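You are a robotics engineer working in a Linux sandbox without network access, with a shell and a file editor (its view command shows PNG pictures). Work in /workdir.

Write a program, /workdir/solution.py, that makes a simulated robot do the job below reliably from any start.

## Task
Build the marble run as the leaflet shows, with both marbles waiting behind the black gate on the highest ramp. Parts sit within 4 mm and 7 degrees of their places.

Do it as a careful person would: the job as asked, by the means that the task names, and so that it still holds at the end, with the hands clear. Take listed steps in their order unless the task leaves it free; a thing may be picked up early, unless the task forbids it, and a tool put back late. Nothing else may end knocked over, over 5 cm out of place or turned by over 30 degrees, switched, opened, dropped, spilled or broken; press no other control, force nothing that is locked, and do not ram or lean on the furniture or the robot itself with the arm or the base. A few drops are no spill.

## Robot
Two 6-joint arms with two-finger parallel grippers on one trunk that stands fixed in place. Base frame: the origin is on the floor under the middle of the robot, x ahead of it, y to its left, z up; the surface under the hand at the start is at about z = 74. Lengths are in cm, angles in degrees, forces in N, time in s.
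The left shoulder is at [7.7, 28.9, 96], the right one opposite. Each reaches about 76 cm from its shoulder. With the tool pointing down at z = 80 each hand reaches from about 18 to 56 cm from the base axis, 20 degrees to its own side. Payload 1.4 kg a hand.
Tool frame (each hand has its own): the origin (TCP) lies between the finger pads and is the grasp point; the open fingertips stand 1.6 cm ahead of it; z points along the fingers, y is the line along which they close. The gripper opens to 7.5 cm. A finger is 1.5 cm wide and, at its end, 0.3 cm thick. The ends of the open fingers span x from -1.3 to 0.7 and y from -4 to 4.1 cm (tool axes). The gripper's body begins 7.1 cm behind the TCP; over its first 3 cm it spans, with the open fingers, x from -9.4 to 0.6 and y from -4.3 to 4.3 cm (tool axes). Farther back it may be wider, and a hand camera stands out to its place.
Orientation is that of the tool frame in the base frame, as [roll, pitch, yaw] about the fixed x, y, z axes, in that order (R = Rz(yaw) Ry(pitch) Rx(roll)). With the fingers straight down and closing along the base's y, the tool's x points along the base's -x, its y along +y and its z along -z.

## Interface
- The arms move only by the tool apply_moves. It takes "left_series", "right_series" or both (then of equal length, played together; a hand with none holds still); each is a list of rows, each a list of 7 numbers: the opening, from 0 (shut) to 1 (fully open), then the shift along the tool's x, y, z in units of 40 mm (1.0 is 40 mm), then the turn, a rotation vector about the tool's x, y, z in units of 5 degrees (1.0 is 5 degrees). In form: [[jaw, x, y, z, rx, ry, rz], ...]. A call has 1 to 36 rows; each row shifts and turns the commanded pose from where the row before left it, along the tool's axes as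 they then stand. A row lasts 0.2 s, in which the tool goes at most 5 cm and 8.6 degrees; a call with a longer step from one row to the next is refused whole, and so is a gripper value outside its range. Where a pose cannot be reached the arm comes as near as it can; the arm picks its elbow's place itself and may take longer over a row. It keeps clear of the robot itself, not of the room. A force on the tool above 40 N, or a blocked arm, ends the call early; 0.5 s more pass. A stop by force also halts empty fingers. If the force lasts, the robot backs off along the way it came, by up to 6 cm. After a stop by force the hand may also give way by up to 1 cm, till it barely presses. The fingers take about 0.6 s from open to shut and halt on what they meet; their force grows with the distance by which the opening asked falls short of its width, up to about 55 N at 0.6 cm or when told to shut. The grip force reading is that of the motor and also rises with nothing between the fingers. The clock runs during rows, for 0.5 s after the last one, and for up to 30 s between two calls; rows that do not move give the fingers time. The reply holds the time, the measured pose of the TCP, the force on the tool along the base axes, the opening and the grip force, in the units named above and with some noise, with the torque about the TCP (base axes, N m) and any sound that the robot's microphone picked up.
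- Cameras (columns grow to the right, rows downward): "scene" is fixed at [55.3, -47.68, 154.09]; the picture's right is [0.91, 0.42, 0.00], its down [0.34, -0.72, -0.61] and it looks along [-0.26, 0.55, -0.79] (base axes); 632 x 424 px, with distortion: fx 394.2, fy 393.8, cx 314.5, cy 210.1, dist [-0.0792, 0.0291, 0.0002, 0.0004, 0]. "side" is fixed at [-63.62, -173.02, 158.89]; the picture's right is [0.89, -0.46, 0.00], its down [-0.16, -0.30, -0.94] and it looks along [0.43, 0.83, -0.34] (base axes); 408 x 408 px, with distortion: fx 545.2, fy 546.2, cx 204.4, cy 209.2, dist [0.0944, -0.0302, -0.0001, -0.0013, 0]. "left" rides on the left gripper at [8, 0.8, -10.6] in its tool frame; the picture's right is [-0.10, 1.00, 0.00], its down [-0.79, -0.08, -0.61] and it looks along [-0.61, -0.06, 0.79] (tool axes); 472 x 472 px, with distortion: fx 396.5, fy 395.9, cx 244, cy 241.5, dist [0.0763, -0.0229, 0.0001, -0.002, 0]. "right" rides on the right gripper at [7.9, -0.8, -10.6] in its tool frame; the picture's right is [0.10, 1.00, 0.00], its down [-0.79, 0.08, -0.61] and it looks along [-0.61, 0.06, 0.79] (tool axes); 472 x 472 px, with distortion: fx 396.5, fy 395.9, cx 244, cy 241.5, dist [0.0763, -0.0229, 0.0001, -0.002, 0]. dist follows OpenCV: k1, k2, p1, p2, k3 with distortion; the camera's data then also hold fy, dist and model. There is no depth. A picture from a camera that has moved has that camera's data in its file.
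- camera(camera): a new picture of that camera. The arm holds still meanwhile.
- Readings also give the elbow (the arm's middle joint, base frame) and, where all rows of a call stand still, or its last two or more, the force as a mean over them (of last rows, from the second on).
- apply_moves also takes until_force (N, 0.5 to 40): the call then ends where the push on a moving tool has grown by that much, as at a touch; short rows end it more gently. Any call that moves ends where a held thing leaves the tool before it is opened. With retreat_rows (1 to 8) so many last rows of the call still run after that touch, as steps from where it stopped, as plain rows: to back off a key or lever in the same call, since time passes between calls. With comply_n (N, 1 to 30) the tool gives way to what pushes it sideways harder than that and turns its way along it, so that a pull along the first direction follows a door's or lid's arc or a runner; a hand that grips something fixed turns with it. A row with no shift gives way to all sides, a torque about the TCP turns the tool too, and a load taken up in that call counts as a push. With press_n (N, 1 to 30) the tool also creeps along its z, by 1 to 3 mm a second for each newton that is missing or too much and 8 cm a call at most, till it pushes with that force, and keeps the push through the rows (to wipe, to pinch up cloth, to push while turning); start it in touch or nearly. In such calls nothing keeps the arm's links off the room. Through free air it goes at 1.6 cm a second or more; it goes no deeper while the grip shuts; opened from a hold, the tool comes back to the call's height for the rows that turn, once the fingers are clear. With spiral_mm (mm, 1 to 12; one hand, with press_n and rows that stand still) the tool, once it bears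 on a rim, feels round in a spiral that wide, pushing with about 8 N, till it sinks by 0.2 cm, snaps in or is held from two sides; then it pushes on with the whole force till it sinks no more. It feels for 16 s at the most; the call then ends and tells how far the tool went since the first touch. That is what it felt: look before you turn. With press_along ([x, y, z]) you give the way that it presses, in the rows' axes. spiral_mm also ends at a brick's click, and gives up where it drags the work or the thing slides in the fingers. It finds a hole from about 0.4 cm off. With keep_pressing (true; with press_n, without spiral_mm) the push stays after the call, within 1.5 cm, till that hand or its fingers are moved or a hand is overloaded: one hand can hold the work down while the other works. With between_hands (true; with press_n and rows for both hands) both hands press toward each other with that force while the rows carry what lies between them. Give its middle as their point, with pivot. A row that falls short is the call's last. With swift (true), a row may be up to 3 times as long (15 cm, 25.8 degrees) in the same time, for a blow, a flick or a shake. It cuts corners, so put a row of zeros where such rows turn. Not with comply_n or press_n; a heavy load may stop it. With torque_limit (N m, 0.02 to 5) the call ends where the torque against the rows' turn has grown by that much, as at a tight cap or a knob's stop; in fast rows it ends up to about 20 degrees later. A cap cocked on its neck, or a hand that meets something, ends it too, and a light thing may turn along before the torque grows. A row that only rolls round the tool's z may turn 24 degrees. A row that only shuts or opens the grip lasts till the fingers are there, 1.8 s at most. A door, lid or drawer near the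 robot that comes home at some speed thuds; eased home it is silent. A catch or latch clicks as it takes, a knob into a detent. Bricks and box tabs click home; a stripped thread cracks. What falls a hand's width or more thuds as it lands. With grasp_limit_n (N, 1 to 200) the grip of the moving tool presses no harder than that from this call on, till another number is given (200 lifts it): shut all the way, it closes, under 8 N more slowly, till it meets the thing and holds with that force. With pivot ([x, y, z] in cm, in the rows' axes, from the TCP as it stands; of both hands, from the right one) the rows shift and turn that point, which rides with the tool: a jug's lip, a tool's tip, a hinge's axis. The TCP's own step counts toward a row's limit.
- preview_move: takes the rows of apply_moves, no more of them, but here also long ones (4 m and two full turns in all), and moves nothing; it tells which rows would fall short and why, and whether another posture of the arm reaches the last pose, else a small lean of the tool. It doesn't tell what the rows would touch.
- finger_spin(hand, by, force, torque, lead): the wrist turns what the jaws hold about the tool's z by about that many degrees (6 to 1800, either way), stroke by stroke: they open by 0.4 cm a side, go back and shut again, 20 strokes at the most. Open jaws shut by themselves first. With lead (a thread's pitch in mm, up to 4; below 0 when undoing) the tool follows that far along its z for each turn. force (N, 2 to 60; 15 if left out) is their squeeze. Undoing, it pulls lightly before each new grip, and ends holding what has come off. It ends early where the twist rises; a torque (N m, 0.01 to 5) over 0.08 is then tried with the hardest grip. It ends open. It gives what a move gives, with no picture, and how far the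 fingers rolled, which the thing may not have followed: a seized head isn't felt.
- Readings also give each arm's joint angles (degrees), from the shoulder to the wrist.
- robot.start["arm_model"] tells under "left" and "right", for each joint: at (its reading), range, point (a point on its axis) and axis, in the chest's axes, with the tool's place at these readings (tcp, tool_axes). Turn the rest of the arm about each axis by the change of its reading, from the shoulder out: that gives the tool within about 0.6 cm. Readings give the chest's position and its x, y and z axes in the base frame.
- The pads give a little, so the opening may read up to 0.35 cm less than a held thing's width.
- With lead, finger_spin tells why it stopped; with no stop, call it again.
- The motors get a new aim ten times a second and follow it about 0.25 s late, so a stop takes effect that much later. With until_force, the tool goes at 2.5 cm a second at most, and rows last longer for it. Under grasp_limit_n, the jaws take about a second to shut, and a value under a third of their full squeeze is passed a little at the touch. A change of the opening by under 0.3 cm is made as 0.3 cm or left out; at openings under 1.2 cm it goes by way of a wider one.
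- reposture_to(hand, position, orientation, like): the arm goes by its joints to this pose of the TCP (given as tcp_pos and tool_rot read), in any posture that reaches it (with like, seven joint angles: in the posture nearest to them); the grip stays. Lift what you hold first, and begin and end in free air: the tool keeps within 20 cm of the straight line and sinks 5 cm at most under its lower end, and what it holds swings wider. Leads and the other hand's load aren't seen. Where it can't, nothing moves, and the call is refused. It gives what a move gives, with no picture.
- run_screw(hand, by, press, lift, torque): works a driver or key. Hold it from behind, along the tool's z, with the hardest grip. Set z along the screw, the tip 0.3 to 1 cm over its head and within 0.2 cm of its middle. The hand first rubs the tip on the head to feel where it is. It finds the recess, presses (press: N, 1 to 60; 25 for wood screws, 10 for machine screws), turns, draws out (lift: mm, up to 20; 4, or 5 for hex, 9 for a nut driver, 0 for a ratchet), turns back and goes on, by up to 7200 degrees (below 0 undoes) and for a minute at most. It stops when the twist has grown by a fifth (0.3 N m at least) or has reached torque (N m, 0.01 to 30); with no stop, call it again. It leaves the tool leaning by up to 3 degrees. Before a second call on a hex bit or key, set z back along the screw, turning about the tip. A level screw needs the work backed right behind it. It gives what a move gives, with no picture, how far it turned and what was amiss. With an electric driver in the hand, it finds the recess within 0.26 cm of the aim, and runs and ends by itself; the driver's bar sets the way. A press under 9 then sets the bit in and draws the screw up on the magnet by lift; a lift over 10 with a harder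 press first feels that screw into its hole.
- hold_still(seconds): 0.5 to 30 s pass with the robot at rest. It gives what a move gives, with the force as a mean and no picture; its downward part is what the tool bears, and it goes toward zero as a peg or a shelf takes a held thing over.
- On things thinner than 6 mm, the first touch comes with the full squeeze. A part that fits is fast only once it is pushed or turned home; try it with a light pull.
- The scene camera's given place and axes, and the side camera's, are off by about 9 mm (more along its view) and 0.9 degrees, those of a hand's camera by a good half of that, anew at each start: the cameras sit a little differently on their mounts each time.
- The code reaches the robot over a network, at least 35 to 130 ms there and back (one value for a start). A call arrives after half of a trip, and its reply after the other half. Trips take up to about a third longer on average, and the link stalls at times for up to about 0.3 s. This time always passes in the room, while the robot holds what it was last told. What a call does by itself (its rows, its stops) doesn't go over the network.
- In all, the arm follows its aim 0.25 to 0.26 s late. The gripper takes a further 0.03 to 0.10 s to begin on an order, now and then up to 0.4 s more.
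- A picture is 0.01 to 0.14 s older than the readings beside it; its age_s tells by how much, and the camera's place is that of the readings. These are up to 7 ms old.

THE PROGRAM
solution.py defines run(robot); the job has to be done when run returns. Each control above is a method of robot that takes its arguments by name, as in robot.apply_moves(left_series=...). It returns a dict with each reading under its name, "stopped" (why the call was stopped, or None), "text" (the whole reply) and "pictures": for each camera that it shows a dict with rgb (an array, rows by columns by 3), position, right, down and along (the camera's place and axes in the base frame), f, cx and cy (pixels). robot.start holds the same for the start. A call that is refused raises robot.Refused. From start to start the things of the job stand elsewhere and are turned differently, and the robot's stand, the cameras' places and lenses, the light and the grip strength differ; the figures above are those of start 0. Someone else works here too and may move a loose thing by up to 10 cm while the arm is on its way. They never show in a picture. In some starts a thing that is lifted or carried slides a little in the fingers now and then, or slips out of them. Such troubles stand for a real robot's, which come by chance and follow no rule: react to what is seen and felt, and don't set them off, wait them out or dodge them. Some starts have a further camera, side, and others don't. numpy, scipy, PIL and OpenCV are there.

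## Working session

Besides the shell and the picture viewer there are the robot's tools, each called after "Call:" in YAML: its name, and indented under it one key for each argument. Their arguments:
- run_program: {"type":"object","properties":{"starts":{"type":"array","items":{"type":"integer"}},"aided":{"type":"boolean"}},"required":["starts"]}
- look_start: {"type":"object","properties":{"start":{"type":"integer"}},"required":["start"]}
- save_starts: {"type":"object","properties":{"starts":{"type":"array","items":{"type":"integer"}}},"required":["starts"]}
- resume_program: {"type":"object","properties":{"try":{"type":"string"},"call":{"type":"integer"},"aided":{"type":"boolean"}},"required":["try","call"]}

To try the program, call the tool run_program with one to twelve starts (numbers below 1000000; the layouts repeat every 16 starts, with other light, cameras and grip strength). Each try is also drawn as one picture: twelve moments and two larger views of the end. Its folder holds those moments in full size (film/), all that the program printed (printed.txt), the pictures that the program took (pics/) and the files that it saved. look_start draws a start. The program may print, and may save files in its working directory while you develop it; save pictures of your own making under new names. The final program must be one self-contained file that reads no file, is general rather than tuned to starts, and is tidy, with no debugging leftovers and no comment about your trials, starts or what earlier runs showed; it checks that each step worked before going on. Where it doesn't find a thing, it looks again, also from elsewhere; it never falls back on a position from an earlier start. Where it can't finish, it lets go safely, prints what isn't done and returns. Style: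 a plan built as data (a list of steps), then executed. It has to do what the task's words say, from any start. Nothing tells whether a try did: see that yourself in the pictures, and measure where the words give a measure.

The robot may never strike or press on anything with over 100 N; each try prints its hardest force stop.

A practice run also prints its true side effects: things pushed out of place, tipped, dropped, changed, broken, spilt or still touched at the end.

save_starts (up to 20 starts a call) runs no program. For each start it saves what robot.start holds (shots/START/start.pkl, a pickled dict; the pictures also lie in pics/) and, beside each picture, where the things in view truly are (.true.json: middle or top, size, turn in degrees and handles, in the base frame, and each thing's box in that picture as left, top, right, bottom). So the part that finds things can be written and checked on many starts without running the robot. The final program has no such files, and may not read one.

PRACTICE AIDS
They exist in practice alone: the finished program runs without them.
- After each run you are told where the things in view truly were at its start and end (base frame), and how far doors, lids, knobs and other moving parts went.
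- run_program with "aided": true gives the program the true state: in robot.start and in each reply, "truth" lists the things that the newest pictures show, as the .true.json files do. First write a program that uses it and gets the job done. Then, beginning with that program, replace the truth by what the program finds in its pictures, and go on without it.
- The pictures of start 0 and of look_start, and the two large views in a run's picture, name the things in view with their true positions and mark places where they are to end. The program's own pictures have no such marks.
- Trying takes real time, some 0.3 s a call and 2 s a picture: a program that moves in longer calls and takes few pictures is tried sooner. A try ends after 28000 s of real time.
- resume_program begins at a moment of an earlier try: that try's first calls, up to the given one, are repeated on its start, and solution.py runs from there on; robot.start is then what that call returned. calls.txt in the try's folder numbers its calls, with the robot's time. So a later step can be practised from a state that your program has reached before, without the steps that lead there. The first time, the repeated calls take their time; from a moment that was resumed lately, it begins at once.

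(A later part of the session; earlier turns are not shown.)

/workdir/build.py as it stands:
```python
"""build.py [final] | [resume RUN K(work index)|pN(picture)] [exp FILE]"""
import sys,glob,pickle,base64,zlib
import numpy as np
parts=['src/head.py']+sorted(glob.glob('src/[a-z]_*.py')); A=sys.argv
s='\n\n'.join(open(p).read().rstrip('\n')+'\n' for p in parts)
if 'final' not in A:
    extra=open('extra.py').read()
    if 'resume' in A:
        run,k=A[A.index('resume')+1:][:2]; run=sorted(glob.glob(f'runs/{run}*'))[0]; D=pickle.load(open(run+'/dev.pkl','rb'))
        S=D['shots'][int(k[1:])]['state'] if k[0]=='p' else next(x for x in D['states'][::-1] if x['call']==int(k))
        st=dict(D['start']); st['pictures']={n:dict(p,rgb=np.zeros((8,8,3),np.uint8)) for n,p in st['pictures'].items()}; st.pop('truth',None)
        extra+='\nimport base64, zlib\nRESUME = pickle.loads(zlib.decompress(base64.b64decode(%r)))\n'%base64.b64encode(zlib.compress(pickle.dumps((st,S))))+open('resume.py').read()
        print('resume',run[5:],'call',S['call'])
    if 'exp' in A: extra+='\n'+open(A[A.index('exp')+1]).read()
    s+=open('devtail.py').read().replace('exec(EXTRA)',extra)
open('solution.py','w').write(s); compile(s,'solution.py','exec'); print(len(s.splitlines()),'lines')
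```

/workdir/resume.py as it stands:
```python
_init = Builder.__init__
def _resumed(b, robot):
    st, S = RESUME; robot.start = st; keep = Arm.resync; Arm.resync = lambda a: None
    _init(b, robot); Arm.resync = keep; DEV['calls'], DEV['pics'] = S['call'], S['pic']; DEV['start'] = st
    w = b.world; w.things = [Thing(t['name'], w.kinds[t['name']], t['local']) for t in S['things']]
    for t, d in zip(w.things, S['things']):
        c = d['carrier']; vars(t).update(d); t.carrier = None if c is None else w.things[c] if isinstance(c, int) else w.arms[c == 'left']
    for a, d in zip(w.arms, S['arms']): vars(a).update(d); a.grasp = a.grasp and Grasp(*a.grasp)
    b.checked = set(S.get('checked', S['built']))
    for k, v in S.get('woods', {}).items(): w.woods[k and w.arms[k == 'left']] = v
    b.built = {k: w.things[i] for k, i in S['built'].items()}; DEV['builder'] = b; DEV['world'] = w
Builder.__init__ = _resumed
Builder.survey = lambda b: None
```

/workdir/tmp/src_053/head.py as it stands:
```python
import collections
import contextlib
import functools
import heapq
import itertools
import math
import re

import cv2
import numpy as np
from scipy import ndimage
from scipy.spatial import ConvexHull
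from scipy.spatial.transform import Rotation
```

```bash
cd /workdir && python3 build.py && wc -l src/*.py solution.py
```

```text
3020 lines
   140 src/a_geom.py
   502 src/b_vision.py
   280 src/c_parts.py
   102 src/d_chain.py
   281 src/e_arm.py
   420 src/f_world.py
   364 src/g_plan.py
   780 src/h_job.py
    13 src/head.py
  3020 solution.py
  5902 total
```

```bash
cd /workdir && cat src/h_job.py
```

```text
# ---------------------------------------------------------------- the leaflet as data

# seat: the part's pose on what it rests on; depth: how far it goes into or over that;
# foot: the point of the part that enters first; play: how well that has to be aimed;
# wobble: how far it may then sit off (cm across, cm up, degrees of tilt and of turn);
# let_go: where it is released, from its seat, if it is to roll there by itself;
# rim: the radius of a foot so wide that one edge may stay perched on the mouth.
Step = collections.namedtuple('Step', 'label part on seat depth foot play wobble let_go rim',
                              defaults=[None, 0])


def post_and_ramp(colour):
    post, half = colour + ' post', POSTS[colour] / 2
    return [Step(post, post, 'base', SOCKETS[colour] @ flat(0, 0, half - SOCKET_DEPTH),
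                 SOCKET_DEPTH + 0.1, (0, 0, -half), 0.045, (0.04, 0.02, 0.3, 1)),
            Step('ramp on the ' + post, 'ramp', post, flat(0, 0, half - COLLAR_DEPTH),
                 COLLAR_DEPTH, (0, 0, 0), 0.045, (0.12, 0.1, 1.2, 1.5))]


def marble_step(label, x):
    seat, start = (apply(TROUGH, (along, 0, FLOOR + MARBLE + 0.01)) for along in (x, -2.0))
    return Step(label, 'marble', TOP_RAMP, pose(seat), 0, (0, 0, 0), 0.12, (0.2, 0.1, 0.1, 0.1),
                start - seat + 1.4 * EZ)


FLOOR, TOP_RAMP = 0.31, 'ramp on the red post'
PLAN = [Step('cup', 'cup', 'base', flat(*RING, 0), 0.42, (0, 0, 0), 0.04, (0.08, 0.04, 0.4, 0.1), rim=2.95),
        *post_and_ramp('blue'), *post_and_ramp('green'), *post_and_ramp('yellow'), *post_and_ramp('red'),
        Step('gate', 'gate', TOP_RAMP, pose(apply(TROUGH, (SLOT, 0, FLOOR))),
             1.27, (0, 0, 0), 0.04, (0.1, 0.06, 3, 1.5)),
        marble_step('first marble', SLOT - 0.2 - MARBLE),
        marble_step('second marble', SLOT - 0.2 - 3 * MARBLE)]
STEPS = {step.label: step for step in PLAN}


# ---------------------------------------------------------------- doing the job

MOUNT_SPREAD = (0.3, 0.3, 0.5, 0.3, 0.3, 0.3)
MISFIT = 4.5                # standard deviations by which a sight may disagree with the others
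PATIENCE = 80               # how many actions a step may take
TRIES = 14                  # how often a part is tried for its mouth with one grip
MIDDLE = np.array([36, 0])  # where both hands reach best
HOVER = 0.7                 # how far above its mouth a part is lined up


class Builder:
    def __init__(self, robot):
        self.world = World(robot)
        self.planner = Planner(self.world)
        eye = Picture(robot.start['pictures']['scene']).eye[:3, 3]
        self.parks = {arm: self.planner.park(arm, eye) for arm in self.world.arms}
        self.built, self.checked, self.unfound = {}, set(), set()

    # -- getting about

    def travel(self, arm, *goals):
        """Go to the first of some postures to which there is a way."""
        for goal, caution in itertools.product(goals, (1.0, 0.35)):
            legs = self.planner.way(arm, goal, caution)
            if legs:
                for path, pace in legs:
                    arm.follow(path, pace)
                return
        raise Trouble(f'no free way for the {arm.name} arm')

    def reach(self, arm, tool):
        q, room = arm.joints_for(tool)
        if room < 1:
            raise Trouble(f'the {arm.name} arm cannot reach that far')
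        self.travel(arm, q)

    def park(self, arm):
        if np.abs(arm.q - self.parks[arm]).max() > 3:
            self.travel(arm, self.parks[arm], *PARKS)

    # -- getting to know the table

    def calibrate(self, arm):
        """Learn the errors of an arm from pictures of the base, which has to stand still meanwhile."""
        world, base, other = self.world, self.built['base'], self.world.other(arm)
        self.park(other)
        given, doubt = base.pose, 0.01 if other.calibrated else 3.0
        sights, views, visited, misfit = [], [], [], 0
        for opening in (7.5, 5.0, 3.0, 6.5, 4.0, 7.5, 5.5, 7.0):
            qs = self.planner.viewpoints(arm, base.pose[:3, 3], (24, 29, 34), 3.0 if sights else 5.0)
            if sights:
                novelty = np.linalg.norm((qs[:, None] - visited) * (1, 1, 1, 1, 1, 0.5), axis=2).min(axis=1)
                order = np.argsort(-novelty)[len(qs) // 8:]
            else:
                order = np.argsort(np.abs(qs[:, 4:] - (90, 0)).sum(axis=1))[len(views):]
            arm.opening = opening
            self.travel(arm, *qs[order[:9:3]])
            picture = world.look(arm)
            visited.append(arm.q)
            views.append((picture, finger_edges(arm.width), []))
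            fit = world.find_base(picture, 1.0 if sights else 2.0)
            if fit:
                world.learn_colours(picture, fit.poses[base])
                sights.append((arm.q, inverse(picture.eye) @ fit.poses[base], fit.cover))
                base.pose, misfit = arm.calibrate(sights, given, doubt)
            if len(sights) == 5 or misfit > MISFIT:
                break
        self.fit_mount(arm, views)
        if sights:
            base.pose, misfit = arm.calibrate(sights, given, doubt)
        if (other.calibrated and self.relocate() > 1.2) or misfit > MISFIT or len(sights) < 3:
            arm.set_errors(0 * arm.errors)
            raise Trouble(f'the {arm.name} hand does not find the base standing still')
        arm.calibrated, base.doubt = True, 0.3

    @staticmethod
    def fit_mount(arm, views):
        """Correct the pose of a hand's camera by how it sees the fingers."""
        fit = Fit(views, lambda x: [inverse(arm.mount @ nudge(x))] * len(views), MOUNT_SPREAD, 4000)
        arm.mount = arm.mount @ nudge(fit.x)

    def relocate(self):
        """Find the base afresh, and tell by how many cm it has moved."""
        base = self.built['base']
        for nth in range(5):
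            picture = self.overlook(base.centre, 34, nth)
            fit = picture and self.world.find_base(picture, 2.0)
            if fit:
                distance, angle = gap(base.pose, fit.poses[base])
                base.pose, base.doubt = fit.poses[base], 0.3
                return max(distance, angle / 3)
        raise Trouble('the base is not to be seen')

    def overlook(self, point, distance=34, nth=0):
        """A picture of a point from above, by the hand on its side if that can."""
        for arm in sorted(self.world.arms[::1 if point[1] < 0 else -1], key=lambda arm: not arm.calibrated):
            qs = self.planner.viewpoints(arm, point, (distance, distance + 6), 3.0)
            if len(qs):
                plain = np.abs(qs[:, 4:] - (90, 0)).sum(axis=1) + np.arange(len(qs))
                order = self.planner.random.permutation(len(qs)) if nth else np.argsort(plain)
                self.park(self.world.other(arm))
                arm.opening = 7.5
                self.travel(arm, *qs[order[:3]])
                return self.world.look(arm)
        return None

    def rise(self, arm):
        """Lift a hand clear of the parts before they are known."""
        arm.follow(np.array([arm.q, arm.q - np.eye(6)[1] * 12]), 3.0)

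    def overview(self, names):
        """Find things with the scene camera, which is aligned by whatever is well known."""
        world = self.world
        for arm in world.arms:
            self.park(arm)
        scene = world.look()
        world.things = [thing for thing in world.things if thing.doubt < 0.5]
        for base in world.named('base'):
            world.learn_colours(scene, base.pose)
        world.discover(scene, names)
        if world.missing('base') and not self.inspect('base'):
            raise Trouble('the base is not to be seen')
        self.built['base'], = world.named('base')

    def inspect(self, name):
        """Find a fixture afresh with a hand's camera, and the parts that it holds."""
        world, known = self.world, self.world.named(name)
        area = np.reshape(FIXTURES[name], (2, 2)).T
        parts = [thing for thing in world.things if world.under(thing) in known]
        for nth in range(8):
            spot = known[0].centre[:2] if known and nth < 3 else self.planner.random.uniform(*area)
            picture = self.overlook(np.r_[spot, BOARD + 3], 34, nth)
            if picture:
                world.things = [thing for thing in world.things if thing not in known]
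                world.discover(picture, [name])
                for board in world.named(name):
                    for thing in parts:
                        thing.pose = board.pose @ inverse(known[0].pose) @ thing.pose
                    self.examine(picture, [part for part in HOMES if HOMES[part][0] == name], False)
                    return True
                world.things += known
        return False

    def survey(self):
        """Find the base, the boards and the parts, and calibrate both arms."""
        right, left = self.world.arms
        plain = [*FIXTURES, *(name for name in PARTS if name not in ('gate', 'ramp'))]
        for chore, item in [(self.rise, right), (self.rise, left), (self.overview, plain),
                            (self.calibrate, right), (self.overview, plain), (self.inspect, 'post board'),
                            (self.calibrate, left), (self.inspect, 'ramp board')]:
            for tries_left in (2, 1, 0):
                try:
                    chore(item)
                    break
                except Trouble as trouble:
                    print(trouble)
                    if not tries_left:
                        raise

    def lost(self):
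        return [name for name in PARTS if self.world.missing(name) and name not in self.unfound]

    def search(self):
        """Look for missing parts where they last were, with the scene camera, then all over the table."""
        world = self.world
        for thing in list(world.things):
            if thing.name in PARTS and thing.doubt > 0.6 and thing in world.things:
                self.examine(self.overlook(thing.centre, 30, thing.mishaps), [], False)
        places = [world.last_seen[name] for name in self.lost() if name in world.last_seen]
        self.sweep(places, 32, 0)
        if self.lost():
            for arm in world.arms:
                self.park(arm)
            scene = world.look()
            for fallen, name in itertools.product((False, True), self.lost()):
                if world.missing(name):
                    self.sweep(world.hints(scene, name, fallen), 26, 0)
        tour = sorted(TOUR, key=lambda spot: min((np.linalg.norm(spot - place) for place in places), default=0))
        self.sweep(2 * places + tour, 34, 1)
        self.unfound.update(self.lost())
        world.mirages = [thing for thing in world.mirages if thing.name not in self.unfound]

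    def sweep(self, spots, distance, nth):
        """Look at some spots for as long as a part is missing."""
        for spot in spots:
            if self.lost():
                self.examine(self.overlook(spot, distance, nth), self.lost())

    def examine(self, picture, names, fallen=True):
        """Check the known parts against a picture, and look in it for missing ones."""
        if picture:
            lost = self.lost()
            self.world.review(picture, [thing for thing in self.world.things if thing.name in PARTS])
            names = [*names, *(name for name in self.lost() if name not in lost)]
            self.world.discover(picture, names)
            if fallen:
                self.world.discover(picture, names, True)

    # -- close looks

    def seated(self, thing, step, times=1.0):
        """Set a part's pose to its seat, and give the freedom that it has there."""
        across, up, tilt, yaw = times * np.array(step.wobble)
        thing.pose = self.built[step.on].pose @ step.seat
        return Freedom([thing], pose(thing.centre), (across, across, up, tilt, tilt, yaw))

    def sight_build(self, picture, focus='base'):
        """Bring the pose of the base and all on it up to date, as this hand sees it from here."""
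        world, base, thing = self.world, self.built['base'], self.built[focus]
        group = [base, *world.carried(base)]
        centre = pose((picture.arm.pose[:3, 3] + base.centre) / 2)
        freedoms = [] if thing is base else [self.seated(thing, STEPS[focus])]
        for reach in (0.2, 1.0):
            whole = Freedom(group, centre, reach * np.array([1, 1, 1, 1.5, 1.5, 2]))
            fit = world.refit(picture, whole, *freedoms)
            if fit.count < 30:
                return None
            if fit.match > 0.42:
                base.pose, thing.pose = fit.poses[base], fit.poses[thing]
                return fit
        base.doubt = 3.0
        raise Trouble('the base is not where it was')

    def sight_held(self, picture, thing, settled=False, leeway=2.0):
        """Bring a held part's pose up to date; it may have slid or turned between the pads.

        A settled pose is given up only for one that fits clearly better. A part that has
        slid by more than the leeway (cm) calls for a new plan.
        """
        arm, refit, before = thing.carrier, self.world.refit, thing.local
        least = EXPECTED * GOOD_MATCH[thing.name]

        def tried(reach, start=arm.centred(before)):
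            thing.local = start
            found = refit(picture, thing.slipping(reach))
            thing.local = before
            return found

        def merit(found):
            return found.match - 0.03 * gap(found.poses[thing], thing.pose)[0]

        kept = refit(picture, Freedom([thing], thing.pose, [1e-3] * 6), tries=0)
        fit, wider = tried(0.2), tried(0.8)
        if wider.match > max(fit.match + 0.04, least):
            fit = wider
        if gap(fit.poses[thing], thing.pose)[0] > 0.5:
            ray, slid = unit(PAD - arm.mount[:3, 3]) * (1, 0, 1), inverse(arm.pose) @ fit.poses[thing]
            fit = max(fit, *(tried(0.3, pose(k * ray) @ slid) for k in (-1.2, -0.6, 0.6, 1.2)), key=merit)
        if fit.match < kept.match + (0.06 + gap(fit.poses[thing], thing.pose)[1] / 120 if settled else -0.05):
            fit = kept
        if fit.count > 20 and fit.match < least:
            swings = (swung(arm.centred(before), np.r_[0 * EY, angle * EY], PAD) for angle in range(-90, 91, 15))
            fit = max((tried(0.8, start) for start in swings), key=lambda fit: fit.score)
            if fit.match < GOOD_MATCH[thing.name]:
                fit = kept
                if not settled:
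                    raise Trouble(f'the {thing.name} is not seen in the hand')
        thing.pose, corners = fit.poses[thing], thing.kind.corners
        if np.linalg.norm(apply(thing.local, corners) - apply(before, corners), axis=1).max() > leeway:
            raise Trouble(f'the {thing.name} has slid in the fingers')
        return fit

    def sight_offered(self, picture, thing):
        """Bring a part that the other hand holds out up to date, as this hand sees it."""
        frame = pose(thing.centre, picture.eye[:3, :3])
        freedoms = [Freedom([thing], frame, (reach, reach, 0.3, 1.5, 1.5, 1.5)) for reach in (0.5, 1.2)]
< truncated lines 302-451 >
...g
        if self.verdict(world.look(arm), step)[0] == 'right':
            self.checked.add(step.label)

    def check(self, step):
        """Look from several sides whether a built part sits right; other parts in sight count too."""
        thing, verdicts, place = self.built[step.label], collections.Counter(), None
        for nth in range(4):
            picture = self.overlook(thing.centre, 28, nth)
            verdict, seen = self.verdict(picture, step) if picture else ('hidden', None)
            verdicts[verdict] += 1
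            place = place if seen is None else seen
            if verdict == 'right' or verdicts['askew'] > 1:
                break
        if not verdicts['right'] and verdicts['askew'] + verdicts['gone'] > 1:
            del self.built[step.label]
            thing.pass_to(None)
            self.checked -= {step.on, PLAN[PLAN.index(step) - 1].label}
            if place is None:
                self.world.forget(thing)
            else:
                thing.pose = place
            raise Trouble(f'the {thing.name} does not sit as the leaflet shows')
        self.checked.add(step.label)
        self.checked.update(other.label for other in PLAN if picture and other.label not in self.checked
                            and other.label in self.built and self.verdict(picture, other)[0] == 'right')

    def lay_down(self, thing, near=None):
        """Free a hand by laying its part on a free place."""
        with self.as_built():
            place, away = self.planner.resting_site(thing, thing.centre if near is None else near)
        arm, tool = thing.carrier, place @ inverse(thing.local)
        self.park(self.world.other(arm))
        self.reach(arm, raised(tool, LIFT))
        arm.slide(tool, 0.6)
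        self.let_go(arm, thing, away)
        self.world.forget(thing)

    def set_down(self, thing):
        """Free a hand that can go nowhere else, as low as it can sink."""
        arm = thing.carrier
        path = arm.line(raised(arm.pose, TABLE - arm.pose[2, 3]), True)
        gaps = self.world.clearance(arm, path, arm.width, (), apply(thing.local, thing.kind.dots))
        free = np.cumprod(gaps > 0.3).sum()
        if free > 1:
            arm.follow(path[:free], 0.9)
        self.let_go(arm, thing, raised)

    # -- the course of the job

    def held(self):
        return [thing for thing in self.world.things if thing.carrier in self.world.arms]

    @contextlib.contextmanager
    def as_built(self):
        """Plan, for a while, as though the whole run stood already."""
        world, things, parts = self.world, self.world.things, dict(self.built)
        for step in PLAN:
            if step.label not in parts:
                parts[step.label] = Thing(step.part, world.kinds[step.part], parts[step.on].pose @ step.seat)
                parts[step.label].doubt = 0.8
        world.things = things + [part for part in parts.values() if part not in things]
        try:
            yield
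        finally:
            world.things = things

    def rescue(self):
        """Take up a stray marble that the growing run would shut in, so as to lay it elsewhere."""
        for marble in self.world.named('marble'):
            if not (marble.carrier or marble.in_the_open or self.world.under(marble)):
                with self.as_built():
                    marble.in_the_open = bool(self.planner.takes(marble))
                for hold in () if marble.in_the_open else self.planner.takes(marble):
                    return self.take(hold, marble)

    def relay(self, things):
        """Lay one of these parts where both hands reach it; those that none can take get a new look."""
        for thing in things:
            for hold in () if thing.carrier else self.planner.takes(thing)[:1]:
                self.take(hold, thing)
            if thing.carrier:
                return self.lay_down(thing, MIDDLE)
            thing.doubt, thing.mishaps = 0.7, thing.mishaps + 1
            if thing.mishaps > 2:
                self.world.forget(thing)

    def work(self, step):
        """One action toward a step of the plan."""
        world = self.world
        if step.label in self.built:
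            return self.check(step)
        for thing in self.held():
            if thing.name != step.part or thing.mishaps > 2:
                self.lay_down(thing)
        if not self.held():
            self.unfound.discard(step.part)
            self.search()
        world.settle()
        if not self.held() and step.part != 'marble':
            self.rescue()
            if self.held():
                return
        things = [thing for thing in world.named(step.part) if thing not in self.built.values()]
        things = self.held() or sorted(things, key=lambda thing: (not thing.refound, -abs(thing.centre[1])))
        seat = self.seat(step)
        site = Site(seat, step.depth + 3, apply(seat, step.foot) + (step.depth + 0.3) * EZ)
        thing, actions = self.planner.choose(things, site)
        if not actions:
            self.relay(things)
            raise DeadEnd(f'no direct way to bring a {step.part} to its place' if things
                          else f'no {step.part} is found')
        verb, hold, offer = actions[0]
        if verb == 'take':
            self.take(hold, thing)
            for marble in world.named('marble') if 'post' in thing.name else ():
                if self.planner.cornered(marble):
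                    self.rake(thing, marble)
        elif verb == 'pass':
            self.hand_over(hold, thing, offer)
        else:
            self.put(hold, thing, step)

    def recover(self):
        """After trouble: note what has left the hands, and find again the fixtures that may have moved."""
        world, base = self.world, self.built['base']
        for thing in self.held():
            arm = thing.carrier
            thing.mishaps += 1
            arm.grip(0, thing.kind.force)
            if arm.width < max(arm.grasp.width - 0.8, 0.15):
                world.forget(thing)
        if base.doubt > 1.2:
            self.relocate()
        for name in BOARDS:
            if any(board.doubt > 1.2 for board in world.named(name)):
                self.inspect(name)

    def build(self):
        """Work through the plan; a step that goes wrong is looked at afresh."""
        effort, troubled = collections.Counter(), False
        while to_do := [step for step in PLAN if step.label not in self.checked]:
            effort[to_do[0].label] += 1
            if effort[to_do[0].label] > PATIENCE:
                raise Trouble(f'the {to_do[0].label} cannot be put in its place')
            try:
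                if troubled:
                    troubled = False
                    self.recover()
                self.work(to_do[0])
            except Trouble as trouble:
                print(f'{to_do[0].label}: {trouble}')
                effort[to_do[0].label] += trouble.weight
                troubled = True

    def finish(self):
        """Leave the hands empty and clear, and tell what is not done."""
        for chore in (self.lay_down, self.lay_down, self.set_down):
            for thing in self.held():
                with reporting():
                    chore(thing)
        for arm in self.world.arms * 2:
            with reporting():
                self.park(arm)
        undone = [step.label for step in PLAN if step.label not in self.checked]
        print('Not done: ' + ', '.join(undone) if undone else 'The marble run is built.')


class Placing:
    """A held part on its way into its seat, steered by the hand's camera.

    A camera judges distance worst. Where that tells, the other hand helps by looking from the side.
    """

    def __init__(self, builder, thing, step):
        self.builder, self.world, self.thing, self.step = builder, builder.world, thing, step
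        self.arm, self.helper = thing.carrier, None
        self.bias = np.eye(4)           # the part's pose as the helper sees it, on its seeming one
        self.offset = np.zeros(3)       # how far beside the mouth the try is aimed

    def goal(self, height):
        """The tool's pose that has the part so high over its seat."""
        place = pose(self.offset + height * EZ) @ self.builder.seat(self.step)
        return place @ inverse(self.thing.local @ self.bias)

    @property
    def foot(self):
        return apply(self.thing.local @ self.bias, self.step.foot)

    @property
    def off(self):
        """Where the part's foot is, from its seat."""
        return apply(self.arm.pose, self.foot) - apply(self.goal(0), self.foot)

    @property
    def height(self):
        return self.off[2]

    @property
    def perch(self):
        """How much higher than its middle the foot's edge is, by a clear tilt of the part."""
        up = self.thing.pose[:3, 2] @ self.builder.seat(self.step)[:3, :3]
        tilt = np.linalg.norm(up[:2])
        return self.step.rim * tilt if tilt > 0.03 else 0

    @property
    def ray(self):
        """The way in which the hand's camera sees the part's foot."""
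        return self.arm.pose[:3, :3] @ unit(self.foot - self.arm.mount[:3, 3])

    def sight(self, settled=True):
        picture = self.world.look(self.arm)
        if not (settled and (self.thing.edge_on or self.helper)):
            self.builder.sight_held(picture, self.thing, settled)
        fit = self.builder.sight_build(picture, self.step.on)
        if self.helper and not self.sight_aside(picture, self.world.look(self.helper), fit.count if fit else 30):
            self.builder.sight_held(picture, self.thing, settled)

    def sight_aside(self, own, aside, count):
        """Fit the part to the pictures of both hands; the own one shows the build by count samples."""
        world, thing, base = self.world, self.thing, self.builder.built['base']
        if world.realign(aside, [base, *world.carried(base)], (0.4, 0.4, 0.5, 0.7, 0.7, 0.7)).match < 0.4:
            return False
        pad, up = self.arm.pose @ pose(PAD), unit(np.cross(self.ray, self.arm.pose[:3, 1]))
        axes, start = np.c_[self.ray, np.cross(up, self.ray), up], thing.pose

        def places(x):
            held = pad @ nudge(x[:6]) @ inverse(pad) @ start
            return held, pose(axes @ x[6:]) @ held

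        fit = Fit([(picture, thing.kind.shape, world.hiders(picture, thing)) for picture in (own, aside)],
                  lambda x: [inverse(picture.eye) @ place for picture, place in zip((own, aside), places(x))],
                  (0.25, 0.02, 0.25, 0.2, 4, 0.3, 0.4, 0.04 + 6 / count, 0.1 + 6 / count), 3000)
        if fit.count < 20 or len(fit.outlines[1]) < 15 or fit.match < 0.85 * GOOD_MATCH[thing.name]:
            return False
        thing.pose, seen = places(fit.x)
        self.bias = inverse(thing.pose) @ seen
        return True

    def call_helper(self):
        """Bring the other hand to a new side view, if there is one."""
        other, foot = self.world.other(self.arm), apply(self.arm.pose, self.foot)
        qs = self.builder.planner.side_views(other, self.thing, foot, self.ray, self.arm.joints_for(self.goal(0))[0])
        with contextlib.suppress(Trouble):
            other.opening = 7.5
            self.builder.travel(other, *[q for q in qs if np.abs(q - other.q).max() > 25][:4])
            self.helper = other

    def line_up(self, height, sinking):
        near = self.step.play * np.array([1, 1, 3])
        for _ in range(10):
            self.sight()
            if (sinking and self.height < height
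                    or self.arm.trim(self.goal(height), self.foot, near, 1.5, sinking)):
                break
        if np.linalg.norm(self.arm.miss(self.goal(height), self.foot, sinking)[0][:2]) > 0.7:
            raise Trouble(f'the {self.thing.name} cannot be lined up')

    def press(self, lined_up, height):
        """Push on toward a height, with the hand over the seat as it was lined up."""
        tool = pose(self.offset) @ self.builder.seat(self.step) @ inverse(lined_up)
        self.arm.slide(raised(tool, self.arm.pose[2, 3] - tool[2, 3] + height - self.height), 0.35, free=False)
        self.arm.relax()
        self.sight()

    def enter(self):
        """Line the part up just over the mouth, sink it in by the shoulder alone, and press it home."""
        arm, mouth = self.arm, self.step.depth
        q, _ = arm.joints_for(self.goal(mouth))
        slope = arm.chain.slopes(q, apply(self.goal(mouth), self.foot))[:3, 1]
        q[1] += HOVER / slope[2]
        arm.slide(arm.tool(q), 0.6)
        self.line_up(mouth, True)
        lined_up = self.thing.local @ self.bias
        straight = np.linalg.norm(slope[:2] / slope[2]) < 0.15
        arm.sink(self.foot, max(self.height - mouth + (0.9 if straight else 0.35), 0.1))
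        if straight:
            self.sight()
        else:
            self.press(lined_up, mouth - 1.0)
        for beyond in (0.4, 0.9):
            if 0.2 < self.height < mouth - 0.25:
                self.press(lined_up, -beyond)

    def seek(self):
        """Try for the mouth, first where it seems to be, then on a spiral drawn out along the camera's view."""
        mouth = self.step.depth
        for nth in range(TRIES):
            if nth % 4 == 1 or not nth and (self.ray[2] > -0.6 or self.thing.edge_on):
                self.call_helper()
                self.sight()
            level = self.ray * (1, 1, 0)
            along, across = (0.1 + 0.5 * level @ level) * unit(level), 0.08 * unit(np.cross(EZ, level))
            radius, angle = math.sqrt(max(nth - 1, 0) / TRIES), 2.4 * nth
            self.offset = radius * (math.cos(angle) * along + math.sin(angle) * across)
            self.enter()
            if np.linalg.norm(self.off[:2]) > 1.3:
                raise Trouble(f'the {self.thing.name} has slid off beside its seat')
            if self.height + self.perch < min(0.35 + 0.03 * nth, mouth * (0.3 + 0.15 * nth)):
                return
            self.arm.slide(self.goal(mouth + 1.6), 0.6)
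            self.sight()
        raise Trouble(f'the {self.thing.name} does not go in')

    def insert(self):
        """Bring the part to where it is let go; after trouble, draw it straight up again."""
        arm = self.arm
        try:
            self.sight(False)
            arm.grasp = arm.grasp._replace(cost=arm.grasp.cost + 4)     # a second time, a new grip may do better
            if self.step.depth:
                self.seek()
            else:
                arm.slide(self.goal(0), 0.6)
                self.line_up(0, False)
        except Trouble:
            arm.retreat(raised, self.step.depth + 3)
            raise


def run(robot):
    builder = Builder(robot)
    try:
        builder.survey()
        builder.build()
        builder.checked -= {step.label for step in PLAN if step.part in ('cup', 'ramp', 'marble')}
        builder.build()
    except Trouble as trouble:
        print(f'Giving up: {trouble}')
    builder.finish()
```

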